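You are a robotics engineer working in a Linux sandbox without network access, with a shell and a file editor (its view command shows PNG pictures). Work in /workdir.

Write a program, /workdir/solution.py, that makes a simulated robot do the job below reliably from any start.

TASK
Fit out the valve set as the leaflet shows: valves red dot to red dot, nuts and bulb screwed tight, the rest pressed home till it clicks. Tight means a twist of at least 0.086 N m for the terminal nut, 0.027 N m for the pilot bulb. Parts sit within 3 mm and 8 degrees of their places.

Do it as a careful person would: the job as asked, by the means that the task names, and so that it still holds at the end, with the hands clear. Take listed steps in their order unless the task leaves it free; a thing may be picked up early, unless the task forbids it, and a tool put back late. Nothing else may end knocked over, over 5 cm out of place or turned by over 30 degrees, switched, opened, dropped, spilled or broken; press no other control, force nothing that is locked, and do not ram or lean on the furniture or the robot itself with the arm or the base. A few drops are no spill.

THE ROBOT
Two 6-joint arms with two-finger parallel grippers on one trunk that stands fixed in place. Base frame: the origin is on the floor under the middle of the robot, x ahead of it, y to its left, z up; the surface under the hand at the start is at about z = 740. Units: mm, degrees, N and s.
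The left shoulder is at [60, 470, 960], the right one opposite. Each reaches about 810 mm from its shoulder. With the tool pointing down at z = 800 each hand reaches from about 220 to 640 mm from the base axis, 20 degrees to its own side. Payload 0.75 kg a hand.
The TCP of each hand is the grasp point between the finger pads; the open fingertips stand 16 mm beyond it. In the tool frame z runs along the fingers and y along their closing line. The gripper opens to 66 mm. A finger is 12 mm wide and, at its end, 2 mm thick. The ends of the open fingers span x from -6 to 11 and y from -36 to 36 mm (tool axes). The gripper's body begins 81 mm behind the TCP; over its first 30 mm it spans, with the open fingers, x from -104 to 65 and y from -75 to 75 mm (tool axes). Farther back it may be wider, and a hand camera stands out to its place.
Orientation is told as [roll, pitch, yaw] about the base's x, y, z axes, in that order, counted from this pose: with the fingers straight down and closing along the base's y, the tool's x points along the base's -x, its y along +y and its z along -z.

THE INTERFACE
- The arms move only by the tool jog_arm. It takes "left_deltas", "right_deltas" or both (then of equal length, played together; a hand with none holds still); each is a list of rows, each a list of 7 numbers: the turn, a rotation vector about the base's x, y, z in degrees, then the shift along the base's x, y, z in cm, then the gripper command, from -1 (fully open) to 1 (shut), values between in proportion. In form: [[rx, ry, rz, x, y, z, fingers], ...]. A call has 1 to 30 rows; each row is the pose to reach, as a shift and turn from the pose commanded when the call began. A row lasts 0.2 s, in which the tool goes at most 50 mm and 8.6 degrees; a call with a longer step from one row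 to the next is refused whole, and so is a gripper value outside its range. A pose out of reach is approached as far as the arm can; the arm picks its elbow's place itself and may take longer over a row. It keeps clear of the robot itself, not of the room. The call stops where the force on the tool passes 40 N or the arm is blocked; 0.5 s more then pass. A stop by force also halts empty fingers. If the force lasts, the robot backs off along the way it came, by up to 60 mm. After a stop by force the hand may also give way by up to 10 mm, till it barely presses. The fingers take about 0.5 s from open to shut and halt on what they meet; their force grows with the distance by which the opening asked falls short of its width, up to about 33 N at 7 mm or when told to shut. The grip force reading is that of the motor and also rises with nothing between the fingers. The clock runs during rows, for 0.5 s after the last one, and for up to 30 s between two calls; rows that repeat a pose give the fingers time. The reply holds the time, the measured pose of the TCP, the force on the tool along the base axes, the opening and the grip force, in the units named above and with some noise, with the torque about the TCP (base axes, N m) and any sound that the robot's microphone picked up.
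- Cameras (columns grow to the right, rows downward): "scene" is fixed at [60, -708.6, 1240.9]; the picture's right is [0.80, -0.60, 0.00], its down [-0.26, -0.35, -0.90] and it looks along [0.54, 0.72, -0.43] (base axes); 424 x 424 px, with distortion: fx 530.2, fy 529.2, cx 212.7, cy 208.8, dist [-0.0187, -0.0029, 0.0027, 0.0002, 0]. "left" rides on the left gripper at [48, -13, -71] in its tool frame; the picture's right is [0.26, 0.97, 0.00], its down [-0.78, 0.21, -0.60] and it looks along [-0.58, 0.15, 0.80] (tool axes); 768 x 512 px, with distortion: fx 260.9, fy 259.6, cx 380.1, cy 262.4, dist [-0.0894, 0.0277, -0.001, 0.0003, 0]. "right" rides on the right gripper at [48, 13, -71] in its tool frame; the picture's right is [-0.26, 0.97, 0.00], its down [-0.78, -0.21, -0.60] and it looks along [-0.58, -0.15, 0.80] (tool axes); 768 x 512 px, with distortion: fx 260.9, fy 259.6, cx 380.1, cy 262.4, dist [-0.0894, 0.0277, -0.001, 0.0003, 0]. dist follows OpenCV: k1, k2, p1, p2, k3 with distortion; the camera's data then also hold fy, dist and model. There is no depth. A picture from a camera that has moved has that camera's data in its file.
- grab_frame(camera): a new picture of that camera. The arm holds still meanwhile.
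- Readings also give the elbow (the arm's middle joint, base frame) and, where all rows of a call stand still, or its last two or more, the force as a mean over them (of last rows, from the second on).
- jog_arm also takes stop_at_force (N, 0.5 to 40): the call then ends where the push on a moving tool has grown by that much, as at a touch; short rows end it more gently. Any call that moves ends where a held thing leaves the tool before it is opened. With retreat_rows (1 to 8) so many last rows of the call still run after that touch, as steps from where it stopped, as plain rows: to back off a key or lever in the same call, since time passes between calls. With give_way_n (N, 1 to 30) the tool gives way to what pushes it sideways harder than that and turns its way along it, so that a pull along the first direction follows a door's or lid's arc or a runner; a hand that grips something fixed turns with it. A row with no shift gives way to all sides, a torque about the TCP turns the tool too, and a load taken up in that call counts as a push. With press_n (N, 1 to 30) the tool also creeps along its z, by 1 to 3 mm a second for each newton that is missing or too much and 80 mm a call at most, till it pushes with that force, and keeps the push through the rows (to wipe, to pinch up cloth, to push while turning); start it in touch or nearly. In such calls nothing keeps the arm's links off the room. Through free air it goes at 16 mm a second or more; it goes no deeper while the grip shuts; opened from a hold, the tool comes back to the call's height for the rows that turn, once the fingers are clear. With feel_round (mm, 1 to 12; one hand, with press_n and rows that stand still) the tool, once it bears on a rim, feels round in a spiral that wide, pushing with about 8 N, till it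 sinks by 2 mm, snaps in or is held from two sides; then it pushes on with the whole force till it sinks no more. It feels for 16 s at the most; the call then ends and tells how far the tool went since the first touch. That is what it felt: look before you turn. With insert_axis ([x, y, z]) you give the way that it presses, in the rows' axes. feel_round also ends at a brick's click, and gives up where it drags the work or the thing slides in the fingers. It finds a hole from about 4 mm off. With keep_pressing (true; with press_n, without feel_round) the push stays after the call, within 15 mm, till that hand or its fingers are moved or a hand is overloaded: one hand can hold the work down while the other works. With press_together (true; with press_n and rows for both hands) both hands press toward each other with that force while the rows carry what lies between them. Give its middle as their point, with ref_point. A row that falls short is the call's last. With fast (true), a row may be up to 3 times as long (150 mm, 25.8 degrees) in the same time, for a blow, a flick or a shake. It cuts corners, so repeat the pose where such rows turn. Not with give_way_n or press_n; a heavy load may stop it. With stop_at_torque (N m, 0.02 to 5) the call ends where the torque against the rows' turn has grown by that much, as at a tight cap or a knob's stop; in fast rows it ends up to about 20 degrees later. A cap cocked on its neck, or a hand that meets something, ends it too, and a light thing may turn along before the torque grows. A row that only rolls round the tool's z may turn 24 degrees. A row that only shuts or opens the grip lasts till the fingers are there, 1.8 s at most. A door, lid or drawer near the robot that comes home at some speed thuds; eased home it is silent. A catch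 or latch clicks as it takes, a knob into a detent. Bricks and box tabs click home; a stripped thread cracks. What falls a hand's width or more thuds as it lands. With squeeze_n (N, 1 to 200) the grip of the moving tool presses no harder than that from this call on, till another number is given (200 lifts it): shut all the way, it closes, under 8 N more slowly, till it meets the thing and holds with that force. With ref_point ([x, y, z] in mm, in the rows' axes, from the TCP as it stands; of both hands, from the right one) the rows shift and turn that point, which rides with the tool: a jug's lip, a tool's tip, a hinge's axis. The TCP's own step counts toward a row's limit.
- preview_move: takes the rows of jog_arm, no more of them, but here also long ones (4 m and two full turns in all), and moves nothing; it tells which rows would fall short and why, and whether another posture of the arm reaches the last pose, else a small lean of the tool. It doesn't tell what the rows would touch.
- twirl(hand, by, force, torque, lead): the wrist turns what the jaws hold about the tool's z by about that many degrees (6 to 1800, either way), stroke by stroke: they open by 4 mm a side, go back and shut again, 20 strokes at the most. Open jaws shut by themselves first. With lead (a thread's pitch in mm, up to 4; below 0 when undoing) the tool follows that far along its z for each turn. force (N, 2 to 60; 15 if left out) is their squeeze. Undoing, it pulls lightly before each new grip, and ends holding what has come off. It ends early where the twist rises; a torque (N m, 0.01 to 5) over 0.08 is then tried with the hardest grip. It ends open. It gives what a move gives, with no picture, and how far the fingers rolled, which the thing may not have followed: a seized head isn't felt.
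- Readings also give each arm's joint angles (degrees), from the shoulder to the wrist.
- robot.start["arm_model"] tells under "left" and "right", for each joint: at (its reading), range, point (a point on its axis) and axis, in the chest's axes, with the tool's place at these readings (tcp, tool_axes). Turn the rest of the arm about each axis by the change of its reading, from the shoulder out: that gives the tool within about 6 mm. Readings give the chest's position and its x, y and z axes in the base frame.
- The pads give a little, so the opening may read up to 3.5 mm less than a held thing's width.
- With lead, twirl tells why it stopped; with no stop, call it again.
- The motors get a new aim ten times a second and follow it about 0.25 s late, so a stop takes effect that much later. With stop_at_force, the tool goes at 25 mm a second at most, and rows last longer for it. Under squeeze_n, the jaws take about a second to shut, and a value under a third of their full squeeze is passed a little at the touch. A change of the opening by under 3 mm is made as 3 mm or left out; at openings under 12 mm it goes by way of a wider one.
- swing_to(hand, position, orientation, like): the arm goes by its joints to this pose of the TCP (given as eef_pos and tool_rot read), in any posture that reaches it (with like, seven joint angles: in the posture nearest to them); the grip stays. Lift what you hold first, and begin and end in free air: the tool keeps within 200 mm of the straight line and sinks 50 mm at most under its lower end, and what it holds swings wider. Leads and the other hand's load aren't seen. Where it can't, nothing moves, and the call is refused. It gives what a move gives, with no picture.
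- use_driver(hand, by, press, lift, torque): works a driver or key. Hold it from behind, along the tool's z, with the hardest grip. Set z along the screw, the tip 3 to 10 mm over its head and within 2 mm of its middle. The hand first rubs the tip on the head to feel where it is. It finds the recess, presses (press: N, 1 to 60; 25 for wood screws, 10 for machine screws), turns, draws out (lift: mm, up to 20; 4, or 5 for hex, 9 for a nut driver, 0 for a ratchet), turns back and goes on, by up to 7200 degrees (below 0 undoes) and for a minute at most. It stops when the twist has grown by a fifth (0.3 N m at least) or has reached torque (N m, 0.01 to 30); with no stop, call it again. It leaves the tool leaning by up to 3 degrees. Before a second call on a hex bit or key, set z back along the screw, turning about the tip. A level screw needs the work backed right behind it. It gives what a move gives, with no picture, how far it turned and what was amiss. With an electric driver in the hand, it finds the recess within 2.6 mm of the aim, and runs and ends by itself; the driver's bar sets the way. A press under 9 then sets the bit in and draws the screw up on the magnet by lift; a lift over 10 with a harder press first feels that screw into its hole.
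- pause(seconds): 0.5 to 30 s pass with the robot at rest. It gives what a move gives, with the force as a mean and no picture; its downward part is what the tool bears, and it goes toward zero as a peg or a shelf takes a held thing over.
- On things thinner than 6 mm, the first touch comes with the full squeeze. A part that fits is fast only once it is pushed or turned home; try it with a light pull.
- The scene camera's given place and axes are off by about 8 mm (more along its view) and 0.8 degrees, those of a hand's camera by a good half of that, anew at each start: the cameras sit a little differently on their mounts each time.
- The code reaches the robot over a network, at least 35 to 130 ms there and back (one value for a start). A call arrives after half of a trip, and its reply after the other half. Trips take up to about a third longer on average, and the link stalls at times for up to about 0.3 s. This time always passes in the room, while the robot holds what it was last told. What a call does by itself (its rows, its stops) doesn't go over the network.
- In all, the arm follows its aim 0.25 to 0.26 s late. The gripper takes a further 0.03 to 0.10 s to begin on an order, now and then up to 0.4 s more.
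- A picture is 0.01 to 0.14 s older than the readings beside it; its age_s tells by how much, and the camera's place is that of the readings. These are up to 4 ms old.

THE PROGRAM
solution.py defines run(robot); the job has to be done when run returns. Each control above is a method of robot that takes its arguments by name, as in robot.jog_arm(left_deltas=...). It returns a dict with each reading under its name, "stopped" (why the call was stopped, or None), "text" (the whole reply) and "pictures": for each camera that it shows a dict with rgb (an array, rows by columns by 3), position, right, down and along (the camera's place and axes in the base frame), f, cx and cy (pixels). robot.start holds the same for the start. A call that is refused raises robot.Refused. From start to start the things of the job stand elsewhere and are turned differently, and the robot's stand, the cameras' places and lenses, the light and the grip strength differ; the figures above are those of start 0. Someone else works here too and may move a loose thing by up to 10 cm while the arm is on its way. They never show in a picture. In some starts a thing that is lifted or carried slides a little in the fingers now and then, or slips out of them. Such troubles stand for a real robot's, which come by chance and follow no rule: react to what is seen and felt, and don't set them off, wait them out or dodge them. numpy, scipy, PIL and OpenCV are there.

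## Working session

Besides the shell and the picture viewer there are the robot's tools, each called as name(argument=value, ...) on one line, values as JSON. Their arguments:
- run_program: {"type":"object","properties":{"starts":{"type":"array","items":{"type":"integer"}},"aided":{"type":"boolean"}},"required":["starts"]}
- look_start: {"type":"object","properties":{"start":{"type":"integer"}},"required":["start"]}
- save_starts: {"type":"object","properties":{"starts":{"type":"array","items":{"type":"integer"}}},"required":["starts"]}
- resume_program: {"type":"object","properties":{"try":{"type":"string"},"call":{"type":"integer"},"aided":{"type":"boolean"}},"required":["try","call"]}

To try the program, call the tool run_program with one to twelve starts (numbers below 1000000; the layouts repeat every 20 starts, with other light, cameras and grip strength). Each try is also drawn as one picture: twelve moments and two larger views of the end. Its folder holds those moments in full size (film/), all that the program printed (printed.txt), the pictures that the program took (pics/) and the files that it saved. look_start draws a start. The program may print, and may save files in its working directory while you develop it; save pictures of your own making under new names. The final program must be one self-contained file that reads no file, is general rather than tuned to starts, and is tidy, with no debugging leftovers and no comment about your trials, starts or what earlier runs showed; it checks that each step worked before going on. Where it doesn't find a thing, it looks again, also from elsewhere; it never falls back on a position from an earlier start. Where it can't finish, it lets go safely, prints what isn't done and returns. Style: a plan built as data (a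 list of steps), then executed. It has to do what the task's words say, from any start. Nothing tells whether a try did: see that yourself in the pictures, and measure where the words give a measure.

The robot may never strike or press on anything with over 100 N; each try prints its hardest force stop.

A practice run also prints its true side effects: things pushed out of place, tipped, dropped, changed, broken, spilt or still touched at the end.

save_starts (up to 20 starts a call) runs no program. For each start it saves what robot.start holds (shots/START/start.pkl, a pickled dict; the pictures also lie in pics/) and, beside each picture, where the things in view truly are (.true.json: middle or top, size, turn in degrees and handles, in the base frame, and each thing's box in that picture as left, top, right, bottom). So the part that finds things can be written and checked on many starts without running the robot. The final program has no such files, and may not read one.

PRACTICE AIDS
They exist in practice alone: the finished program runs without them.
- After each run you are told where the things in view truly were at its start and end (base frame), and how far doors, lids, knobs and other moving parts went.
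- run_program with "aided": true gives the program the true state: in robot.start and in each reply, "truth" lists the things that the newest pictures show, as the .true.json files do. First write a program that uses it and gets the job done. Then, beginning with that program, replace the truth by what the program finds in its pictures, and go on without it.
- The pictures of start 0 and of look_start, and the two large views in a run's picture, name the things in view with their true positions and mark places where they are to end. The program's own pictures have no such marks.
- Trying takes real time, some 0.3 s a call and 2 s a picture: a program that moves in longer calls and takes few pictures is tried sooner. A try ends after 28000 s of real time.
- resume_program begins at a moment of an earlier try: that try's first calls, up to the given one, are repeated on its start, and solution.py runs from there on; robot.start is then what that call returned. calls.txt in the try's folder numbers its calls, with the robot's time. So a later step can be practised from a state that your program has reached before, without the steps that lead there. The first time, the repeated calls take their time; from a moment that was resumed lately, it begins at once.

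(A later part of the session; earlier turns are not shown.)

```bash
cd /workdir; cat src/50_world.py src/70_hands.py
```

```text
# ----------------------------------------------------------------------------------------
# Where things truly are. One Kalman filter holds the arms' reading errors and the places
# of the case, the board and the rack; each part rides on one of these or on a hand.
# ----------------------------------------------------------------------------------------
ARM_DOUBT = np.r_[0.5, 0.5, 0.5, 1.5, 1.5, 3.5, [3.0] * 3, [1.0] * 3, [0.3] * 3, [0.3] * 3, [0.12] * 3]
LOCAL = slice(15, 21)


@dataclass(eq=False)
class Thing:
    name: str
    shape: Shape
    parent: object = None
    at: np.ndarray = field(default_factory=pose)
    kind: object = None
    home: bool = False                  # clicked in or screwed tight
    lost: bool = False                  # not where it is thought to be
    searches: int = 0
    mirages: list = field(default_factory=list)     # places where it seemed to be, but was not


def sweep(picture, camera, shape, at, radius, yaws, pitch=1.4, keep=6):
    """Slides and turns a shape over the table in a view from straight above; the likeliest (merit, pose) pairs."""
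    middle, size = at[:3, 3], norm(shape.solids[:, :3].max(0) - shape.solids[:, :3].min(0)) / 2 + 40
    count = 2 * int((radius + size + 30) / pitch)
    view = pose(camera[:3, 3], np.diag([1.0, -1.0, -1.0]))
    focus = (camera[2, 3] - middle[2]) / pitch
    centre = count / 2 - carry(inverse(view), middle)[:2] / pitch
    rays = np.dstack([(np.indices((count, count)).T - centre) / focus, np.ones((count, count))]).astype('f4')
    pixels = picture.project(rays @ (view[:3, :3].T @ camera[:3, :3]).astype('f4'))
    top = Picture(dict(rgb=picture.sample(pixels).astype('u1'), f=focus, cx=centre[0], cy=centre[1],
                       position=view[:3, 3], right=view[:3, 0], down=view[:3, 1], along=view[:3, 2]))
    maps = top.edge_maps() * picture.shows(pixels, 8)[::2, ::2]
    steps = np.arange(-radius, radius + 1, 2.2 * pitch, dtype='f4')
    found = []
    for yaw in yaws:
        turned = pose(middle, rz(yaw) @ at[:3, :3])
        outline = Outline(top, shape, inverse(view) @ turned, [], -UP, spacing=5.0)
        use = np.arange(0, outline.count, outline.count // 200 + 1)
        scale = focus / 2 / carry(outline.at, outline.points[use])[:, 2:]
        x, y = (np.clip(outline.pixels[use, k, None] / 2 + 0.25 + sign * scale * steps, 0, count // 2 - 1).astype(int)
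                for k, sign in ((0, 1), (1, -1)))
        plane = np.round(np.arctan2(*outline.normal[use].T[::-1]) / np.pi * 8).astype(int) % 8
        merit = np.zeros((len(steps), len(steps)), 'f4')
        for k, weight in enumerate(outline.weight[use] / outline.weight[use].sum()):
            merit += weight * maps[plane[k]][y[k]][:, x[k]]
        peaks = np.argwhere(merit == cv2.dilate(merit, np.ones((5, 5), 'u1')))
        for row, column in peaks[np.argsort(-merit[tuple(peaks.T)])[:keep]]:
            found.append((merit[row, column], shifted(turned, (steps[column], steps[row], 0))))
    return sorted(found, key=lambda pair: -pair[0])[:keep]


class World:
    def __init__(self, robot, stands, parts):
        self.stands, self.parts = stands, parts
        self.arms = {side: Arm(robot, side) for side in ('left', 'right')}
        self.slots, self.last_look, doubts = {}, {}, []
        for owner in [*self.arms.values(), *stands.values()]:
            doubt = ARM_DOUBT if isinstance(owner, Arm) else [100, 100, 0.5, 30]
            self.slots[owner] = np.arange(len(doubts), len(doubts) + len(doubt))
            doubts += list(doubt)
        self.state, self.variance = np.zeros(len(doubts)), np.diag(np.square(doubts))
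        self.mount_fits = {arm: [] for arm in self.arms.values()}

    def tool(self, arm, q=None, state=None):
        """The tool's true pose at the joint readings q."""
        errors = (self.state if state is None else state)[self.slots[arm]]
        q = arm.joints if q is None else q
        return twisted(shifted(arm.forward(q + errors[:6]), errors[6:9]), errors[9:15] + errors[LOCAL])

    def joints(self, arm, tool, near=None):
        """The joint readings at which the tool truly has this pose."""
        errors = self.state[self.slots[arm]]
        plain = shifted(tool, -errors[6:9]) @ inverse(twisted(pose(), errors[9:15] + errors[LOCAL]))
        return arm.solve(plain, arm.joints if near is None else near) - errors[:6]

    def camera(self, arm, state=None):
        return self.tool(arm, state=state) @ arm.mount

    def pose(self, thing, state=None):
        if isinstance(thing, Arm):
            return self.tool(thing, state=state)
        if thing in self.slots:
            x, y, z, yaw = (self.state if state is None else state)[self.slots[thing]]
            return pose(thing.at[:3, 3] + (x, y, z), rz(yaw) @ thing.at[:3, :3])
        return thing.at if thing.parent is None else self.pose(thing.parent, state) @ thing.at

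    def attach(self, part, parent, at=None):
        """Lets a part, at that pose in the base frame, ride on another parent."""
        at = self.pose(part) if at is None else at
        part.parent, part.at = parent, at if parent is None else inverse(self.pose(parent)) @ at

    def laden(self, stand, without=None):
        riders = [(part.shape, part.at) for part in self.parts.values() if part.parent is stand and part is not without]
        return Shape.joined([(stand.shape, pose())] + riders)

    def others(self, arm, *left_out):
        """All that may hide or lie behind something, in the frame of the arm's camera."""
        into = inverse(self.camera(arm))
        things = [*self.stands.values(), *self.parts.values()]
        return [(jaws_shape(round(arm.width, 1)), inverse(arm.mount))] + [
            (thing.shape, into @ self.pose(thing)) for thing in things
            if thing not in left_out and thing.parent not in left_out]

    def look(self, arm):
        """A new picture; the part of the arm's error that goes with its posture fades as it moves."""
        picture, local = arm.take_picture(), self.slots[arm][LOCAL]
        kept = 0.93 * np.exp(-norm(arm.joints - self.last_look.get(arm, arm.joints)) / 30)
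        self.state[local] *= kept
        self.variance[local] *= kept
        self.variance[:, local] *= kept
        self.variance[local, local] += (1 - kept ** 2) * ARM_DOUBT[LOCAL] ** 2
        self.last_look[arm] = arm.joints
        return picture

    def calibrate(self, arm, picture):
        """Finds from the fingers' edges how the camera sits on its mount; tells whether it is sure."""
        prior, jaws, up = inverse(arm.told_mount), jaws_shape(round(arm.width, 1)), picture.told[2, :3]
        spread = adjoint(arm.told_mount) @ np.diag([3.5, 3.5, 6, 0.4, 0.4, 0.4])
        fits = self.mount_fits[arm]
        sure = any(fit.support > 0.7 for fit in fits)
        start = inverse(arm.mount) if sure else locate(picture, jaws, prior, spread, [], up, 2500, len(fits)).at
        fit = refine(picture, jaws, start, prior, spread, [], up)
        fits.append(Fit(fit.at, fit.information, fit.support, fit.count, fit.score))
        best = max(fits, key=lambda f: f.support)
        use = [f for f in fits if f.support > best.support - 0.15 and norm(twist_between(best.at, f.at)) < 2]
        weights = [f.information + np.linalg.inv(spread @ spread.T) for f in use]
        pull = sum(weight @ twist_between(best.at, f.at) for weight, f in zip(weights, use))
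        arm.mount = inverse(twisted(best.at, np.linalg.solve(sum(weights), pull)))
        return best.support > 0.7

    def _expect(self, arm, stand, state):
        """The stand's pose in the camera, and how its twist depends on the state."""
        seen = lambda s: inverse(self.camera(arm, s)) @ self.pose(stand, s)
        at, slope = seen(state), np.zeros((6, len(state)))
        for k in np.r_[self.slots[arm], self.slots[stand]]:
            slope[:, k] = twist_between(at, seen(state + 0.01 * (np.arange(len(state)) == k))) * 100
        return at, slope

    def _learn(self, arm, stand, fit):
        state, noise = self.state, fit.noise()
        for _ in range(3):
            at, slope = self._expect(arm, stand, state)
            gain = self.variance @ slope.T @ np.linalg.inv(slope @ self.variance @ slope.T + noise)
            step = self.state + gain @ (twist_between(at, fit.at) + slope @ (state - self.state)) - state
            state = state + step
            if abs(step).max() < 0.5:
                break
        self.state, self.variance = state, self.variance - gain @ slope @ self.variance
        self.variance = (self.variance + self.variance.T) / 2

    def track(self, arm, picture, stand, without=None):
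        """Fits a stand near where it is thought to be and learns from it; False if it is in view but not there."""
        at, slope = self._expect(arm, stand, self.state)
        shape, others = self.laden(stand, without), self.others(arm, stand)
        if without is not None and without.parent is stand:
            others.append((without.shape, at @ without.at))
        slots, best, variances = self.slots[stand], None, []
        for creep in (0.12, 0.6, 4.0):
            variances.append(self.variance.copy())
            variances[-1][slots, slots] += (creep * np.array([1, 1, 0, 0.35])) ** 2
        for variance in variances[::2]:
            spread = np.linalg.cholesky(2 * slope @ variance @ slope.T + np.diag([0.5] * 3 + [0.25] * 3) ** 2)
            fit = locate(picture, shape, at, spread, others, self.camera(arm)[2, :3])
            note('track', picture, stand.name, fit, twist_between(at, fit.at))
            if fit.count < 60:
                return True
            if best is None or fit.support > best.support + 0.06:
                best = fit
            if best.support > 0.46:
                break
        if best.support < 0.28:
            return False
        miss = twist_between(at, best.at)
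        for self.variance in variances:
            if miss @ np.linalg.solve(slope @ self.variance @ slope.T + best.noise(), miss) < 25:
                break
            note('creep')
        self._learn(arm, stand, best)
        return True

    def find(self, arm, picture, stand, radius, yaws):
        """Searches a picture widely for a stand, forgetting where it was; tells whether it was found."""
        camera, shape = self.camera(arm), self.laden(stand)
        others, fits = self.others(arm, *self.stands.values()), []
        for _, at in sweep(picture, camera, shape, self.pose(stand), radius, yaws):
            at = inverse(camera) @ at
            spread = np.diag([3.5, 3.5, 0, 1.8, 1.8, 2.2])
            spread[:3, 2] = 9 * unit(inverse(at)[:3, 3])
            fit = locate(picture, shape, at, spread, others, camera[2, :3])
            fits.append(refine(picture, shape, fit.at, fit.at, spread, others, camera[2, :3]))
            if fits[-1].support > 0.55:
                break
        fit = max(fits, key=lambda f: f.support * (f.count >= 80))
        note('find', picture, stand.name, fit, [round(f.support, 2) for f in fits])
        if fit.support < 0.4 or fit.count < 80:
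            return False
        at, slots = camera @ fit.at, self.slots[stand]
        stand.at = pose((*at[:2, 3], TABLE), rz(heading(at[:, 0])))
        slots = slots[[0, 1, 3]]
        self.state[slots], self.variance[slots], self.variance[:, slots] = 0, 0, 0
        self.variance[slots, slots] = 50 ** 2
        self._learn(arm, stand, fit)
        return True
# ----------------------------------------------------------------------------------------
# Moving and looking
# ----------------------------------------------------------------------------------------
FINGERTIPS = np.array([PAD, 0, TIP])
# How a held part may have moved: along and about the tool's axes, and straight down. Still, slid, or knocked.
HOLD_DOUBTS = ((0.7, 0.4, 0.6, 1, 3, 1, 0.3), (0.9, 0.4, 0.9, 1.2, 8, 1.2, 4), (2.5, 0.5, 2.5, 2, 20, 2, 6))
DEPTH_DOUBT = 2.5                       # of a distance that is judged by a part's size in the picture


def leaning(place, heading_, lean):
    return pose(place, rz(heading_) @ ry(-lean) @ DOWN)


def above(at, height):
    return shifted(at, height * UP)


def level_spread(at, doubts):
    """Doubts along and about the base's axes, as twists of a thing at that pose."""
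    return adjoint(pose(axes=at[:3, :3].T)) @ np.diag(doubts)


class Hands:
    def __init__(self, world):
        self.world, self.planner, self.case = world, Planner(world), world.stands['case']
        self.arm = world.arms['right']      # the arm at work
        self.depth_error = 0.0              # by how much the held part looks farther than it is

    def glide(self, arm, tool, step=14.0):
        """A straight move to a true pose."""
        start = self.world.tool(arm)
        twist, path = twist_between(start, tool), [arm.joints]
        count = int(max(norm(twist[:3]) / step, norm(twist[3:]) / 5)) + 1
        for k in range(1, count + 1):
            path.append(self.planner.raised(arm, twisted(start, twist * k / count), 0, path[-1]))
        stopped = arm.trace(path[1:])
        note('glide', 'err', (self.world.tool(arm) - tool)[:3, 3], 'rot', turn_of(self.world.tool(arm)[:3, :3] @ tool[:3, :3].T), 'q', arm.joints, 'e', arm.joints - arm.aim)
        if stopped:
            raise Trouble(f'the {arm.side} arm was {stopped}')

    def rise(self, arm, height):
        self.glide(arm, above(self.world.tool(arm), height), step=20.0)

    def settle(self, arm, tool, point, tolerance=1.0):
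        """Brings a point of the tool to where it is at that pose; returns by how much it is off."""
        for _ in range(2):
            self.glide(arm, tool)
            miss = carry(self.world.tool(arm), point) - carry(tool, point)
            if norm(miss[:2]) < tolerance and abs(miss[2]) < 2 * tolerance:
                break
        return miss

    def swivel(self, arm, axis, grip, angle, **options):
        """Turns the tool about the z of the pose axis; grip is its pose there at the angle 0."""
        path, start = [arm.joints], heading((inverse(axis) @ self.world.tool(arm) @ inverse(grip))[:, 0])
        for a in np.linspace(start, angle, int(abs(angle - start) / 7) + 2):
            path.append(self.world.joints(arm, axis @ pose(axes=rz(a)) @ grip, path[-1]))
        stopped = arm.trace(path[1:], **options)
        if stopped:
            raise Trouble(f'the {arm.side} arm was {stopped}')

    def travel(self, arm, tool):
        """Goes to a pose by a clear way."""
        q = self.planner.raised(arm, tool, 0, STRAIGHT_WRIST)
        here, there = self.planner.way(arm, q)
        if here > 1:
            self.rise(arm, here)
        stopped = arm.swing(self.planner.raised(arm, tool, there, q))
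        if stopped:
            raise Trouble(f'the {arm.side} arm was {stopped}')
        if there > 1:
            self.glide(arm, tool)

    def stand_by(self, arm):
        home = leaning((330, 330 * arm.sign, 990), 0, 0)
        if norm((self.world.tool(arm) - home)[:3, 3]) > 60:
            self.travel(arm, home)

    def use(self, arm):
        """Puts an arm to work, with the other one out of its way."""
        for other in self.world.arms.values():
            if other is not arm:
                self.stand_by(other)
        self.arm = arm

    def find_stand(self, arm, stand):
        """Searches for a stand from above, from several sides if need be."""
        middle = self.world.pose(stand)[:3, 3]
        for back, aside, height in ((110, 0, 1000), (150, 70, 1000), (90, -70, 1020), (170, 0, 950)):
            place = min(middle[0] - back, 440), middle[1] + aside + 50 * arm.sign * (stand is self.case), height
            self.travel(arm, leaning(place, 0, 8))
            picture = self.world.look(arm)
            if not arm.held:
                self.world.calibrate(arm, picture)
            if self.world.find(arm, picture, stand, 130, np.arange(-42, 43, 3.5)):
                return
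        raise Trouble(f'the {stand.name} was not found')

    def survey(self, first_looks, close_looks):
        """Finds the stands, and learns how the cameras sit and how the arms' readings err."""
        world = self.world
        for side, name in first_looks:
            self.arm = world.arms[side]
            self.find_stand(self.arm, world.stands[name])
        for rounds in range(3):
            sure = {}
            for side, names, place, heading_, lean in close_looks:
                arm = world.arms[side]
                self.use(arm)
                self.travel(arm, leaning(carry(world.pose(world.stands[names[0]]), place), heading_ + 20 * rounds, lean))
                picture = world.look(arm)
                sure[side] = world.calibrate(arm, picture)
                for name in names:
                    world.track(arm, picture, world.stands[name])
            if all(sure.values()):
                return

    def look(self, arm, stand, without=None):
        """A new picture, in which the stand has to be where it was."""
        picture = self.world.look(arm)
        if not self.world.track(arm, picture, stand, without):
            self.find_stand(arm, stand)
            raise Trouble(f'the {stand.name} had to be found again')
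        return picture

    def fit_part(self, arm, picture, part, at, spreads):
        """Fits a part round a pose, within ever wider spreads until it fits well; returns (support, pose)."""
        camera, best = self.world.camera(arm), None
        prior, others = inverse(camera) @ at, self.world.others(arm, part)
        for spread in spreads:
            fit = locate(picture, part.shape, prior, spread, others, camera[2, :3])
            note('part', picture, part.name, fit, 'score', fit.score, twist_between(prior, fit.at))
            if best is None or fit.support > best.support + 0.08:
                best = fit
            if best.support > 0.5:
                break
        return best.support, camera @ best.at

    def look_at_held(self, arm, stand):
        """Looks how the held part sits in the fingers, in which it may have slid or turned."""
        part, picture = arm.held, self.look(arm, stand)
        at, into = self.world.pose(part), adjoint(inverse(part.at) @ pose(FINGERTIPS - 2 * UP))
        ray = unit(carry(at, part.kind.top / 2 * UP) - self.world.camera(arm)[:3, 3])
        down, deep = (np.r_[at[:3, :3].T @ way, 0, 0, 0] for way in (UP, ray))
        spreads = [np.c_[into @ np.diag(doubts[:6]), doubts[6] * down, DEPTH_DOUBT * deep] for doubts in HOLD_DOUBTS]
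        expected = shifted(at, self.depth_error * ray)
        support, seen = self.fit_part(arm, picture, part, expected, spreads)
        if support < 0.18:
            raise BadGrip(f'the {part.name} is not seen well in the fingers')
        twist = twist_between(expected, seen)
        spread = min(spreads, key=lambda s: twist @ np.linalg.solve(s @ s.T, twist) + np.linalg.slogdet(s @ s.T)[1])
        self.depth_error += DEPTH_DOUBT * np.linalg.lstsq(spread, twist, rcond=None)[0][-1]
        note('held', [s is spread for s in spreads].index(True), 'depth', self.depth_error, 'change', np.linalg.solve(into, twist_between(at, shifted(seen, -self.depth_error * ray))))
        self.world.attach(part, arm, shifted(seen, -self.depth_error * ray))
```

```bash
cd /workdir; cat src/75_seeker.py src/90_plan.py src/60_planner.py
```

```text
# ----------------------------------------------------------------------------------------
# Keeping track of the loose parts, which may be moved by someone or slip out of the fingers
# ----------------------------------------------------------------------------------------
SIGHT_DOUBTS = ((1.5, 1.5, 0.3, 0.3, 0.3, 2), (6, 6, 0.5, 0.5, 0.5, 8), (4, 4, 3, 8, 8, 10))
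LEVELS = TABLE + np.array([0, 8, 18.8, PANEL, PANEL + 13])      # heights of what a part can lie on
# Where the hand looks from, counted from the place to be searched: back, aside, the tool's height, its heading.
VIEWPOINTS = ((70, 0, 915, 0), (120, 70, 930, -30), (120, -70, 930, 30), (190, 0, 950, 0), (10, 0, 950, 0))


def resting(shape, place, axes):
    """The pose of a shape with these axes whose middle is over that place and whose lowest point is at its height."""
    points = shape.edges[:, :3] @ axes.T
    return pose(place - np.r_[(points.min(0) + points.max(0))[:2] / 2, points[:, 2].min()], axes)


class Seeker(Hands):
    def turn_to_dot(self, arm, picture, part, at):
        """The pose, turned about its own z so that the part's red dot lies where the picture is reddest."""
        turned = [at @ pose(axes=rz(angle)) for angle in range(0, 360, 4)]
        into = inverse(self.world.camera(arm))
        colours = picture.sample(picture.project(np.array([[carry(into @ t, part.kind.dot) for t in turned]])))[0]
        red = (colours[:, 0] - colours[:, 1:].max(1)) / (colours[:, 0] + 60)
        red = np.convolve(np.r_[red[-2:], red, red[:2]], np.ones(5) / 5, 'valid')
        note('dot', red[0], red.max(), red.argmax() * 4, np.median(red))
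        return turned[red.argmax()] if red.max() > red[0] + 0.1 else at

    def sight(self, arm, part):
        """Looks exactly where a part that is to be picked up stands; returns the picture."""
        at = before = self.world.pose(part)
        picture = self.look(arm, part.parent or self.case, without=part)
        spreads = [level_spread(at, doubts) for doubts in SIGHT_DOUBTS[:3 if part.searches else 2]]
        support, at = self.fit_part(arm, picture, part, at, spreads)
        if support < 0.17:
            part.mirages.append(carry(before, part.kind.top / 2 * UP))
            raise Trouble(f'the {part.name} is not where it was')
        if part.kind.dot:
            at = self.fit_part(arm, picture, part, self.turn_to_dot(arm, picture, part, at), spreads[:1])[1]
        self.world.attach(part, part.parent, at)
        if norm((at - before)[:3, 3]) > 12 or abs(twist_between(before, at)[5]) > 15 and part.kind.turns != ANY_TURN:
            raise Trouble(f'the {part.name} does not stand as it did')
        return picture

    def check_neighbours(self, arm, picture, part):
        """A part near by that has left its place may now be in the fingers' way."""
        world, camera = self.world, self.world.camera(arm)
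        for other in world.parts.values():
            if other is part or other.lost or other.parent is self.case:
                continue
            if norm((world.pose(other) - world.pose(part))[:2, 3]) < 140:
                at, spread = inverse(camera) @ world.pose(other), level_spread(world.pose(other), SIGHT_DOUBTS[0])
                fit = refine(picture, other.shape, at, at, spread, world.others(arm, other), camera[2, :3])
                if fit.count >= 40 and fit.support < 0.15:
                    other.lost = True
                    raise Trouble(f'the {other.name} is not where it was')

    def sweep_for(self, arm, picture, part, middle, reach):
        """Poses round a place at which the picture has edges like the part's, standing or lying on something."""
        camera, obstacles = self.world.camera(arm), self.planner.obstacles(part)
        case, eye, found = inverse(self.world.pose(self.case)), camera[:3, 3], []
        for dx, dy, tilt in itertools.product(reach, reach, part.kind.rests):
            tile = middle[:2] + (dx, dy)
            beside_case = float(max(abs(carry(case, (*tile, 0))[:2]) - (150, 95)))
            yaws = (0,) if len(part.kind.turns) > 2 or part.kind.dot else range(0, 360 // len(part.kind.turns), 12)
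            for level in [TABLE + 5] * (beside_case > -45) + [TABLE + PANEL] * (beside_case < 45):
                at = resting(part.shape, np.r_[tile, level], turn(tilt))
                if picture.shows(picture.project(carry(inverse(camera), at[:3, 3])), -40):
                    found += sweep(picture, camera, part.shape, at, 48, range(0, 360, 12) if any(tilt) else yaws, 0.6, 3)
        for _, at in sorted(found, key=lambda pair: -pair[0])[:24]:
            points = carry(at, np.r_[part.shape.edges[::4, :3], part.shape.solids[:, :3]])
            centre, lowest = points.mean(0), points[:, 2].min()
            for level in LEVELS[abs(LEVELS - lowest) < 20]:
                shift = (eye - centre) * (level - lowest) / (eye - centre)[2]
                if obstacles.distance(points + shift) > -2.5 and (
                        level == TABLE or obstacles.distance(points + shift - 3 * UP) < -0.5):
                    yield shifted(at, shift)

    def best_match(self, arm, picture, part, poses):
        """The pose near one of these at which the part fits the picture best, or None."""
        camera, others, best = self.world.camera(arm), self.world.others(arm, part), (0.0, None)
        for at in poses:
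            fit = locate(picture, part.shape, inverse(camera) @ at, level_spread(at, (3, 3, 1, 2, 2, 7)), others, camera[2, :3])
            middle = carry(camera @ fit.at, part.kind.top / 2 * UP)
            note('match', part.name, fit, 'score', fit.score, middle, 'tilt', angle_between(at[:3, 2], UP))
            score = fit.score * 0.6 ** sum(norm(middle - place) < 8 for place in part.mirages)
            if fit.support > 0.33 and fit.count >= 20 and score > best[0]:
                best = score, camera @ fit.at, fit
        note('best', picture, *best[2:])
        return best[1]

    def seek(self, part, likely):
        """Looks for a part at the likely poses and then all around, from several sides; tells whether it was found."""
        world, last = self.world, self.world.pose(part)[:3, 3]
        arm = min(world.arms.values(), key=lambda a: norm(last - a.shoulder) - 60 * (a is self.arm))
        self.use(arm)
        part.searches += 1
        for count, (back, aside, height, heading_) in enumerate(VIEWPOINTS):
            self.travel(arm, leaning((np.clip(last[0] - back, 260, 520), last[1] + aside, height), heading_, 0))
            picture = self.look(arm, self.case, without=part)
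            for stand in world.stands.values():
                if stand is not self.case and not world.track(arm, picture, stand, part):
                    note('stand not seen', stand)
            at = None if part.mirages else self.best_match(arm, picture, part, likely)
            if at is None:
                reach = (-90, 0, 90) if count < 3 else (-180, -90, 0, 90, 180)
                at = self.best_match(arm, picture, part, [*likely, *self.sweep_for(arm, picture, part, last, reach)])
            if at is not None:
                at = self.turn_to_dot(arm, picture, part, at) if part.kind.dot else at
                points = carry(at, part.shape.edges[::4, :3])
                under = [s for s in world.stands.values() if s.shape.distance(carry(inverse(world.pose(s)), points)) < 3]
                world.attach(part, under[0] if under else None, at)
                note('FOUND', part, part.parent, at[:3, 3], 'tilt', angle_between(at[:3, 2], UP), 'moved', norm(at[:3, 3] - last))
                part.lost = False
                return True
        return False
# ----------------------------------------------------------------------------------------
# The job
# ----------------------------------------------------------------------------------------
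UPRIGHT, LYING = (0, 0, 0), (0, 90, 0)
RESISTOR = Kind(width=42.2, tips=2, bite=3.5, top=12, entry=6, caught=7.5, turns=(0, 180), closing=(90,), room=10,
                rolls=True, stands=False, sunk=2)
BULB = Kind(width=16, tips=16.5, bite=5, top=31.5, entry=9.8, caught=6.5, room=10, squeeze=12, strokes=(90, 70, 50),
            turning=1200, twist=0.027, last_squeeze=16, stands=False, sunk=9.5, rests=(UPRIGHT, LYING))
STRAP = Kind(width=12.1, tips=0.5, bite=6, top=9.1, entry=10.5, caught=3.5, turns=(0, 180))
NUT = Kind(width=18.7, tips=4.5, bite=4, top=11.25, entry=9.7, caught=7, room=10, squeeze=24, strokes=(70, 55, 40),
           turning=3200, twist=0.086, rests=(UPRIGHT, LYING))
KNOB = Kind(width=20.8, tips=3.5, bite=4.5, top=17.2, entry=12, caught=8.5, rests=(UPRIGHT, LYING))
WHEEL = Kind(width=28.3, tips=7, bite=4, top=19.5, entry=19.6, caught=14)
CONDENSER = Kind(width=16.2, tips=22, bite=8, top=44.9, entry=12, caught=9, turns=(0, 180), closing=(90,),
                 stands=False, sunk=11.5, rests=(UPRIGHT, LYING))
COIL = Kind(width=14.5, tips=56, bite=8, top=77, entry=12, caught=9.3, turns=(0, 180), closing=(90,),
            stands=False, sunk=11, rests=(UPRIGHT, LYING))
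VALVE = Kind(width=39.5, tips=55, bite=8, top=84, entry=12, caught=9.5, turns=(0,), closing=ANY_TURN, room=12,
             sunk=11, rests=(UPRIGHT, (0, 84.5, 0)), dot=(0, -10.47, 83.6))


@dataclass
class Step:
    name: str
    kind: Kind
    shape: Shape
    stand: str                          # what the part lies on at first
    store: tuple                        # its place there
    seat: tuple                         # its place on the case, the height counted from the panel
    actions: tuple                      # names of the Fitter's actions

    @property
    def place(self):
        return pose(np.add(self.seat, (0, 0, PANEL)))


PRESS, SCREW, LAY = (('fetch', 'insert', last, 'confirm') for last in ('press', 'screw', 'lay'))
PLAN = [
    Step('resistor', RESISTOR, resistor_shape(), 'board', (-25.9, 30.9, 7.8), (26, 2, 4), PRESS),
    Step('pilot bulb', BULB, bulb_shape(), 'board', (34, -19, 8), (124, 2, 2.9), SCREW),
    Step('copper strap', STRAP, strap_shape(), 'board', (-26, -19, 16), (103, -60, 11.6), LAY),
    Step('left nut', NUT, nut_shape(), 'board', (-30, -100, 8), (80, -60, 13.1), SCREW),
    Step('right nut', NUT, nut_shape(), 'board', (30, -100, 8), (126, -60, 13.1), SCREW),
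    Step('left knob', KNOB, knob_shape(), 'board', (-30, -59, 8), (-4, -60, 1.9), PRESS),
    Step('right knob', KNOB, knob_shape(), 'board', (30, -59, 8), (34, -60, 1.9), PRESS),
    Step('left wheel', WHEEL, wheel_shape(), 'board', (-30, 95, 8), (-115, -58, 1.9), PRESS),
    Step('right wheel', WHEEL, wheel_shape(), 'board', (30, 95, 8), (-57, -58, 1.9), PRESS),
    Step('condenser', CONDENSER, condenser_shape(), 'board', (32.1, 31, 10), (78, 2, 1), PRESS),
    Step('green coil', COIL, coil_shape(GREEN), 'rack', (-33.15, -75, 8), (-74, 2, 1), PRESS),
    Step('yellow coil', COIL, coil_shape(YELLOW), 'rack', (-33.15, 0, 8), (-28, 2, 1), PRESS),
    Step('red coil', COIL, coil_shape(CRIMSON), 'rack', (-33.15, 75, 8), (-120, 2, 1), PRESS),
    Step('third valve', VALVE, valve_shape(MIRROR), 'rack', (25, -96, 8), (36, 60.3, 1), PRESS),
    Step('second valve', VALVE, valve_shape(MIRROR), 'rack', (25, -32, 8), (-36, 60.3, 1), PRESS),
    Step('blue valve', VALVE, valve_shape(BLUE), 'rack', (25, 32, 8), (108, 60.3, 1), PRESS),
    Step('first valve', VALVE, valve_shape(MIRROR), 'rack', (25, 96, 8), (-108, 60.3, 1), PRESS),
]

# Each stand: its shape and about where to begin looking for it.
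STANDS = {'rack': (rack_shape(), (520, 250)), 'board': (board_shape(), (520, -280)), 'case': (case_shape(), (520, -10))}
FIRST_LOOKS = [('left', 'rack'), ('right', 'board'), ('right', 'case')]
# The hand, the stands it sees, and its place over the first of them, its heading and its lean.
CLOSE_LOOKS = [('right', ('case', 'board'), (60, -70, 170), 30, 20),
               ('right', ('board', 'case'), (0, -30, 150), 0, 0),
               ('left', ('case', 'rack'), (-60, -70, 170), -30, 20),
               ('left', ('rack', 'case'), (0, -70, 190), 0, 0)]


def furnish(robot):
    stands = {name: Thing(name, shape, at=pose((*place, TABLE), rz(-90))) for name, (shape, place) in STANDS.items()}
    parts = {step.name: Thing(step.name, step.shape, stands[step.stand], pose(step.store), step.kind) for step in PLAN}
    return World(robot, stands, parts)


def run(robot):
    fitter, undone = Fitter(furnish(robot), PLAN), list(PLAN)
    try:
        fitter.survey(FIRST_LOOKS, CLOSE_LOOKS)
        while undone:
            note('=====', undone[0].name, fitter)
            fitter.carry_out(undone[0])
            undone.pop(0)
    except Trouble as trouble:
        print(f'Stopped: {trouble}.')
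    fitter.withdraw()
    print('Not done: ' + ', '.join(step.name for step in undone) + '.' if undone else 'All parts are fitted.')
# ----------------------------------------------------------------------------------------
# Choosing grasps and ways. Most sockets lie beyond the reach of an upright tool, so the
# hand takes each part at the lean that it will need when it sets the part down.
# ----------------------------------------------------------------------------------------
STRAIGHT_WRIST = np.array([0, 0, 0, 0, 70, 0])
PAD, TIP = 3.0, 16.5                    # tool x of the pads' middle, tool z of the fingertips
ANY_TURN = tuple(range(0, 360, 15))


@dataclass(eq=False)
class Kind:
    """How a sort of part is held and fitted; heights count from the part's underside."""
    width: float                        # between the jaws
    tips: float                         # height of the fingertips
    bite: float                         # from the fingertips up to the gripped point
    top: float                          # height of its top
    entry: float                        # height over its seat at which it first meets the case
    caught: float                       # height over its seat below which it is surely on or in its socket
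    turns: tuple = ANY_TURN             # turns that leave the part looking the same
    closing: tuple = (0,)               # the jaws' closing line, as turns from the part's y
    room: float = 14.0                  # how much wider than the part the jaws open
    rolls: bool = False                 # whether it is round about the closing line
    stands: bool = True                 # whether it can be stood on the table
    sunk: float = 0.0                   # how deep it sits in its store
    squeeze: float = 200.0              # N; this much is no limit
    strokes: tuple = (0,)               # degrees by which it may be screwed on with one grip, the best first
    turning: float = 0.0                # degrees within which it should come down its thread
    twist: float = 0.0                  # N m at which it is tight
    last_squeeze: float = 200.0         # N, for tightening it
    rests: tuple = ((0, 0, 0),)         # how it may come to lie, as rotation vectors
    dot: tuple = ()                     # the place of its red dot


@dataclass
class Grasp:
    cost: float
    arm: Arm
    pick: np.ndarray                    # the tool's pose in the frame of the part as it lies
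    place: np.ndarray                   # the tool's pose in the frame of the seat
    stroke: float = 0.0


def hold(kind, heading_, lean):
    """The tool's pose in a part's frame; a positive lean lowers the camera's side."""
    height = kind.top / 2 if kind.rolls else kind.tips + kind.bite * np.cos(lean * RAD) + 5 * abs(np.sin(lean * RAD))
    return pose((0, 0, height), rz(heading_) @ ry(-lean) @ DOWN) @ pose((-PAD, 0, kind.bite - TIP))


@functools.lru_cache(maxsize=32)
def hand_points(sign, width):
    """Points all over the gripper, in the tool's frame."""
    points, along = [], np.linspace(0, 1, 16)[:, None] ** 1.4
    for side in (-1, 1):
        inner, back = finger_corners(side, width)
        ridges = np.array([a + along * (b - a) for a, b in (inner[[0, 4]], inner[[1, 2]], back[[1, 2]], back[[0, 4]])])
        points += [*ridges, *(ridges + np.roll(ridges, 1, 0)) / 2]
        points.append(list(itertools.product((16, 27), side * (width / 2 + np.array([8, 17, 27])), (-41, -50, -60))))
    for x, y, z in (((-30, -15, 0, 14, 28), np.linspace(-75, 75, 11), (-74, -100)),
                    ((44, 55, 66), -13 * sign + np.array([-11, 0, 11]), (-68, -80, -94)),
                    ((-104, -80, -55), (-26, 0, 26), (-92, -118, -145)),
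                    ((-35, 0, 35), (-35, 0, 35), (-125, -150, -175, -200))):
        points.append(list(itertools.product(x, y, z)))
    return np.concatenate(points)


class Planner:
    def __init__(self, world):
        self.world = world

    def obstacles(self, *left_out):
        things = [*self.world.stands.values(), *self.world.parts.values()]
        return Shape.joined([(thing.shape, self.world.pose(thing)) for thing in things
                             if thing not in left_out and not isinstance(thing.parent, Arm)], edges=False)

    @staticmethod
    def clearance(obstacles, points):
        return min([points[:, 2].min() - TABLE] + [obstacles.distance(points[k:k + 150], 12.0)
                                                   for k in range(0, len(points), 150)])

    def strain(self, arm, tool):
        """How awkward a pose is for an arm; infinite where it cannot work there."""
        if arm.stretch(tool) > 610:
            return np.inf
        q = self.world.joints(arm, tool, STRAIGHT_WRIST)
        stretch = arm.stretch(arm.forward(q))
        if stretch > 594 or abs(q[4]) < 9 or (q < JOINT_RANGE[0]).any() or (q > JOINT_RANGE[1] - 2).any():
            return np.inf
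        return (max(0, stretch - 556) / 15) ** 2 + (max(0, 30 - abs(q[4])) / 11) ** 2 + (q[3] / 110) ** 2 + (q[5] / 130) ** 2

    def crowding(self, arm, tool, width, obstacles, rises=(0, 14, 32)):
        points = carry(tool, hand_points(arm.sign, round(width)))
        gap = min(self.clearance(obstacles, points + rise * UP) for rise in rises)
        return np.inf if gap < 1.0 else (max(0, 6 - gap) / 2.2) ** 2

    def best_hold(self, arm, kind, at, holds, obstacles, bound, stroke=0.0):
        """The least (cost, hold) below bound among some holds on a part at this pose, where a stroke begins."""
        best, turned = (bound, None), [at @ pose(axes=rz(a)) for a in sorted({stroke / 2, 0, -stroke / 2})]
        strains = [max(self.strain(arm, a @ h) for a in turned) + extra for extra, h in holds]
        for k in np.argsort(strains):
            if strains[k] >= best[0]:
                break
            cost = strains[k] + max(self.crowding(arm, a @ holds[k][1], kind.width + kind.room, obstacles) for a in turned)
            if cost < best[0]:
                best = (cost, pose(axes=rz(stroke / 2)) @ holds[k][1])
        return best

    def grasp(self, part, source, seat, bound=60.0, kind=None):
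        """The easiest way for one hand to bring a part from source to seat, or None."""
        kind, obstacles, best = kind or part.kind, self.obstacles(part), Grasp(bound, None, None, None)
        price = lambda lean: (lean / 22) ** 2 + (0.6 if lean < 0 else 0)
        families = sorted(((price(lean) + 2 * k, stroke, [(0, hold(kind, closing + yaw, lean)) for yaw in kind.turns])
                           for lean in range(-64, 65, 4) for closing in kind.closing
                           for k, stroke in enumerate(kind.strokes)), key=lambda family: family[0])
        if kind.rolls:
            families = [(0, 0, [(cost / 2, h) for cost, _, holds in families for _, h in holds])]
        for (cost, stroke, holds), arm in itertools.product(families, self.world.arms.values()):
            if cost >= best.cost:
                break
            if max(norm(at[:3, 3] - arm.shoulder) for at in (source, seat)) > 830:
                continue
            placing, place = self.best_hold(arm, kind, seat, holds, obstacles, best.cost - cost, stroke)
            if place is not None:
                picking, pick = self.best_hold(arm, kind, source, holds, obstacles, best.cost - cost - placing)
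                if pick is not None:
                    best = Grasp(cost + placing + picking, arm, pick, place, stroke)
        return best if best.arm else None

    def fingertips_on(self, part, seat):
        """How a hand best stands on a seated part: (arm, opening, tool in the seat's frame, touching point)."""
        kind = replace(part.kind, width=0.4 * part.kind.width, room=0, tips=part.kind.top, bite=0, rolls=False)
        grasp = self.grasp(part, seat, seat, kind=kind)
        if grasp is None:
            raise Trouble(f'the top of the {part.name} is out of reach')
        point = np.array([PAD + np.clip(-35 * grasp.place[2, 0], -4.9, 4.9), 0, TIP])
        return grasp.arm, kind.width, pose(kind.top * UP, grasp.place[:3, :3]) @ pose(-point), point

    def by_way_of_table(self, part, source, seat, bound=60.0):
        """A free spot on the table from which another grasp gets the part to its seat: (grasp, spot) or None."""
        obstacles, case = self.obstacles(part), self.world.pose(self.world.stands['case'])
        spots = [np.array([x, case[1, 3] + y, TABLE]) for y in (0, -50, 50) for x in (case[0, 3] - 175, 290)]
        ring = np.array([(55 * np.cos(a), 55 * np.sin(a), 10) for a in np.arange(24) * np.pi / 12] + [(0, 0, 10)])
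        best = None
        for spot in [spot for spot in spots if obstacles.distance(spot + ring) > 5][:3]:
            for yaw in (0,) if part.kind.turns == ANY_TURN else (0, 45, -45):
                rest = pose(spot, rz(yaw) @ seat[:3, :3])
                onward = self.grasp(part, rest, seat, bound=bound)
                first = onward and self.grasp(part, source, rest, bound=bound - onward.cost)
                if first:
                    bound, best = first.cost + onward.cost - 0.5, (first, rest)
            if best:
                return best

    def within_reach(self, arm, tool, pivot):
        """The pose, leant about a point of the tool toward the shoulder by as much as it takes to reach it."""
        point = carry(tool, pivot)
        for _ in range(8):
            if arm.stretch(arm.forward(self.world.joints(arm, tool))) < 598:
                return tool
            tool = pose(point, turn(unit(np.cross(arm.shoulder - point, tool[:3, 2])))) @ pose(-point) @ tool
        raise BadGrip('the place is out of reach with this grip')

    def raised(self, arm, tool, rise, near):
        """The joints for a pose lifted by rise, drawn in toward the shoulder if need be."""
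        tool = shifted(tool, rise * UP)
        inward = unit((arm.shoulder - tool[:3, 3]) * [1, 1, 0])
        for _ in range(40):
            q = self.world.joints(arm, tool, near)
            if arm.stretch(arm.forward(q)) < 601:
                break
            tool = shifted(tool, 2 * inward)
        return q

    def way(self, arm, q):
        """How far to rise here, and how far above the goal to arrive, for a clear swing between."""
        obstacles, here, there = self.obstacles(), self.world.tool(arm), self.world.tool(arm, q)
        points = hand_points(arm.sign, round(arm.width))[::2]
        if arm.held:
            points = np.r_[points, carry(arm.held.at, arm.held.shape.edges[::5, :3])]
        for level in min(here[2, 3], there[2, 3]) + np.arange(0, 281, 35):
            rises = [max(0, level - tool[2, 3]) for tool in (here, there)]
            a, b = self.raised(arm, here, rises[0], arm.joints), self.raised(arm, there, rises[1], q)
            steps = np.linspace(0, 1, 3 + int(abs(b - a).max() / 2.5))
            if all(self.clearance(obstacles, carry(self.world.tool(arm, a + (b - a) * s), points)) > 11 for s in steps):
                break
        return rises
```

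```bash
cd /workdir; cat dev/odd.sh dev/steps.sh dev/brief.sh; ls runs/017_start308 runs/017_start311; grep -n "=====\|TROUBLE" runs/017_start308/log.txt | cut -c1-160
```

```text
#!/bin/bash
# the unusual lines of some runs
for r in "$@"; do echo "== $r: misses $(grep -c '\] missed' $r/log.txt) refused $(grep -c REFUSED $r/log.txt) creep $(grep -c creep $r/log.txt)"
grep -E "=====|TROUBLE|FOUND|held [12]|thud|crack|stopped in|not seen|\] push (34|42)|tight" $r/log.txt | sed -E 's/^[0-9]+ (jog_a|swing).*(heard: [a-z, ]+).*/<\2>/; s/^([0-9]+) (jog_a|swing).*(stopped[^(]*\([a-z ]*\): [^(;]{0,60}).*/\1 <\3>/; s/ +/ /g' | awk '/=====/{h=$3" "$4; next} {print "  " h ":" $0}' | grep -v "tight" | cut -c1-170; done
#!/bin/bash
# one line for each step
grep -E "=====|\] (grasp|via|closed|missed|pressed|SEATED|push|TROUBLE|tight|seek)|heard|stopped|REFUSED" /workdir/runs/$1/log.txt | sed -E 's/^ *\[([0-9]+)\] =====/\n\1/; s/^ *\[[0-9]+\] //; s/^[0-9]+ (jog_a|swing).*(heard: [a-z, ]+).*/<\2>/; s/^[0-9]+ (jog_a|swing).*(stopped[^(]*\([a-z ]*\): [^(;]{0,60}).*/<\2>/; s/^push ([0-9]+) (-?[0-9]+\.[0-9]).*/p\1:\2/; s/^missed.*/m/; s/([0-9]\.[0-9])[0-9]/\1/g; s/grasp //; s/heard: //g; s/ +/ /g' | tr '\n' ' ' | sed 's/  /\n/g' | cut -c1-${2:-260}; echo
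#!/bin/bash
# brief.sh run [from] [to]: the log without routine lines
grep -v -E "glide|track|^[0-9]+ (jog_a|swing).* w [0-9.]+ [0-9.-]+ +(\['stops so far[^']*'\])?$" /workdir/runs/$1/log.txt | sed -e "s/'stops so far[^']*'//; s/  */ /g" | cut -c1-${2:-200}
runs/017_start308:
calls.txt
film
film.png
log.txt
ov
pics
printed.txt
snaps.pkl
solution.py
step_condenser.pkl
step_copper strap.pkl
step_green coil.pkl
step_left knob.pkl
step_left nut.pkl
step_left wheel.pkl
step_pilot bulb.pkl
step_red coil.pkl
step_resistor.pkl
step_right knob.pkl
step_right nut.pkl
step_right wheel.pkl
step_third valve.pkl
step_yellow coil.pkl

runs/017_start311:
calls.txt
film
film.png
log.txt
ov
pics
printed.txt
snaps.pkl
solution.py
step_resistor.pkl
21:  [16] ===== resistor
115:  [60] ===== pilot bulb
253:  [136] ===== copper strap
312:  [161] ===== left nut
652:  [379] ===== right nut
939:  [560] ===== left knob
1005:  [587] ===== right knob
1084:  [620] ===== left wheel
1211:  [673] ===== right wheel
1284:  [703] ===== condenser
1360:  [734] ===== green coil
1436:  [766] ===== yellow coil
1503:  [794] ===== red coil
1578:  [824] ===== third valve
1747:  [900] TROUBLE the third valve does not click home
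1834:  [927] TROUBLE the third valve does not click home
1884:  [940] TROUBLE the fingers did not close on the third valve
1959:  [966] TROUBLE the third valve does not click home
1992:  [974] TROUBLE the third valve does not stand as it did
2028:  [978] TROUBLE the third valve is out of reach
2065:  [982] TROUBLE the third valve is out of reach
```

```bash
cd /workdir; cat dev/debug.py; cat dev/ov.py | head -50
```

```text
import time, pickle, os, sys
np.set_printoptions(precision=2,suppress=True,linewidth=220)
_LOG=open('log.txt','w',buffering=1) if os.path.basename(os.getcwd())!='workdir' else sys.stdout
_N=dict(call=0,ov=0,t=0.0); CALLS=[]
def _fmt(a):
    if isinstance(a,Fit): return 'sup %.2f n %d'%(a.support,a.count)
    if isinstance(a,(float,np.floating)): return '%.2f'%a
    if isinstance(a,Thing): return a.name
    return str(a)
def overlay(pic,fits,name):
    im=cv2.resize((((pic.rgb/255.)**.7)*255).astype('u1'),None,fx=2,fy=2,interpolation=cv2.INTER_CUBIC)
    for o in fits:
        if o.outline is None: continue
        px=pic.project(carry(o.at,o.outline.points))
        for p,t,n in zip(px,o.trust,o.outline.normal):
            a=((p+.5)*2-.5); d=n[::-1]*[-1,1]*1.2
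            cv2.line(im,tuple(((a-d)*16).astype(int)),tuple(((a+d)*16).astype(int)),(0,255,0) if t>.15 else (255,0,255),1,cv2.LINE_AA,4)
    os.makedirs('ov',exist_ok=True); cv2.imwrite('ov/%s.jpg'%name,im[::-1,::-1,::-1],[cv2.IMWRITE_JPEG_QUALITY,88])
def note(tag,*args):
    if tag=='=====' and isinstance(args[-1],Hands):
        pickle.dump(snapshot(args[-1].world,True),open('step_%s.pkl'%args[0],'wb')); args=args[:1]
    if tag=='TROUBLE' and _LOG is not sys.stdout: print('   at call',_N['call'])
    if args and isinstance(args[0],Picture):
        pic=args[0]; args=args[1:]; pic.fits=getattr(pic,'fits',[])+[a for a in args if isinstance(a,Fit)]
        pic.tag=getattr(pic,'tag','%04d'%_N['call']); overlay(pic,pic.fits,pic.tag)
    print('  [%d] %s'%(_N['call'],tag),*map(_fmt,args),file=_LOG)
class Spy:
    def __init__(s,robot): s._r=robot; s.start=robot.start; s.Refused=robot.Refused; s.last=robot.start
    def __getattr__(s,name):
        f=getattr(s._r,name)
        def call(**kw):
            try: r=f(**kw)
            except s.Refused as e:
                print('REFUSED',name,e,file=_LOG); raise
            _N['call']+=1; _N['pics']=_N.get('pics',0)+(name=='grab_frame')
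            if 'truth' in r: s.truth=r['truth']
            if 'time' in r:
                k=kw.get('hand') or ('left' if 'left_deltas' in kw else 'right'); s.last=r
                extra=[l for l in r['text'].split('\n') if l and not l.startswith(('left_','right_','time','chest','left joints','right joints','truth'))]
                opt={a:b for a,b in kw.items() if a not in('hand','left_deltas','right_deltas','position','orientation','like')}
                print('%d %s %s%s t%.1f'%(_N['call'],name[:5],k[0],len(kw.get(k+'_deltas',[])) or '',r['time']),r[k+'_eef_pos'],'F',r[k+'_ft_force'],'T',r[k+'_wrist_torque'],'w',r[k+'_grip_width'],r[k+'_grasp_force'],opt or '',r['stopped'] or '',extra or '',file=_LOG)
            return r
        return call
def snapshot(W,full=False):
    name=lambda p: None if p is None else getattr(p,'side',None) or p.name
    d=dict(call=_N['call'],state=W.state.copy(),arms={s:dict(mount=a.mount,told_mount=a.told_mount,aim=a.aim,joints=a.joints,width=a.width,fingers=a.fingers,held=name(a.held),last=W.last_look.get(a),offsets=list(a.offsets[-30:])) for s,a in W.arms.items()},
           things={t.name:(name(t.parent),t.at) for t in [*W.stands.values(),*W.parts.values()]})
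    if full: d['variance']=W.variance.copy()
    return d
def restore(W,d):
    get=lambda n: None if n is None else {**W.arms,**W.stands,**W.parts}[n]
    W.state=d['state'].copy()
    if 'variance' in d: W.variance=d['variance'].copy()
    for s,v in d['arms'].items():
        a=W.arms[s]; a.mount,a.told_mount,a.aim,a.joints,a.width,a.fingers,a.held=[v[k] for k in('mount','told_mount','aim','joints','width','fingers')]+[get(v['held'])]
        W.mount_fits[a]=[Fit(inverse(a.mount),np.eye(6)*100,.8,100,10)]
        a.offsets=list(v.get('offsets',[]))
        if v['last'] is not None: W.last_look[a]=v['last']
    for n,(p,at) in d['things'].items(): get(n).parent,get(n).at=get(p),at
if _LOG is not sys.stdout:
    _fit_part=Hands.fit_part
    def _spy_fit(self,arm,picture,part,*spreads):
        r=_fit_part(self,arm,picture,part,*spreads)
        with open('snaps.pkl','ab') as f: pickle.dump(dict(snapshot(self.world),side=arm.side,part=part.name,result=r,prior=spreads[0],why=sys._getframe(1).f_code.co_name,pic=_N.get('pics',0)),f)
        return r
    Hands.fit_part=_spy_fit
def begin(robot,resume=None):
    """resume=(run,step name)"""
    if resume:
        d=pickle.load(open('/workdir/runs/%s/step_%s.pkl'%resume,'rb')); robot.start=dict(robot.start,pictures=pickle.load(open('/workdir/shots/0/start.pkl','rb'))['pictures'])
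    F=Fitter(furnish(robot),PLAN)
    if resume: restore(F.world,d); _N['call']=d['call']
    else: F.survey(FIRST_LOOKS,CLOSE_LOOKS)
    return F
def mark(F,st):
    note('=====',st.name); pickle.dump(snapshot(F.world,True),open('step_%s.pkl'%st.name,'wb'))
import sys,cv2,numpy as np,glob,os
# ov.py run tag... [crop=x,y,w,h] [cols=n] [raw] ; crops in 768x512 px of the flipped picture
run=sys.argv[1]; tags=[a for a in sys.argv[2:] if '=' not in a]; o=dict(a.split('=') for a in sys.argv[2:] if '=' in a)
x,y,w,h=map(int,o.get('crop','234,130,300,300').split(',')); cols=int(o.get('cols',3)); sc=float(o.get('s',1.6)); ims=[]
calls=[l.split() for l in open('/workdir/runs/%s/calls.txt'%run) if l[0].isdigit()]
for t in tags:
    if t.endswith('r'):
        k=sum(1 for c in calls if c[-1]=='grab_frame' and int(c[0])<=int(t[:-1])); f=sorted((g for g in glob.glob('/workdir/runs/%s/pics/*.png'%run) if not os.path.basename(g).startswith('000')),key=lambda g:int(os.path.basename(g).split('_')[0]))[k-1]
        im=cv2.imread(f)[::-1,::-1]; im=(((im/255.)**.7)*255).astype('u1')[y:y+h,x:x+w]
    else: im=cv2.imread('/workdir/runs/%s/ov/%04d.jpg'%(run,int(t)))[2*y:2*(y+h),2*x:2*(x+w)]
    im=cv2.resize(im,(int(w*sc),int(h*sc)),interpolation=cv2.INTER_CUBIC if sc>=2 or t.endswith('r') else cv2.INTER_AREA); cv2.putText(im,t,(3,14),0,.5,(0,255,255)); ims.append(im)
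while len(ims)%cols: ims.append(ims[0]*0)
cv2.imwrite('/workdir/v.png',np.vstack([np.hstack(ims[k:k+cols]) for k in range(0,len(ims),cols)]))
```

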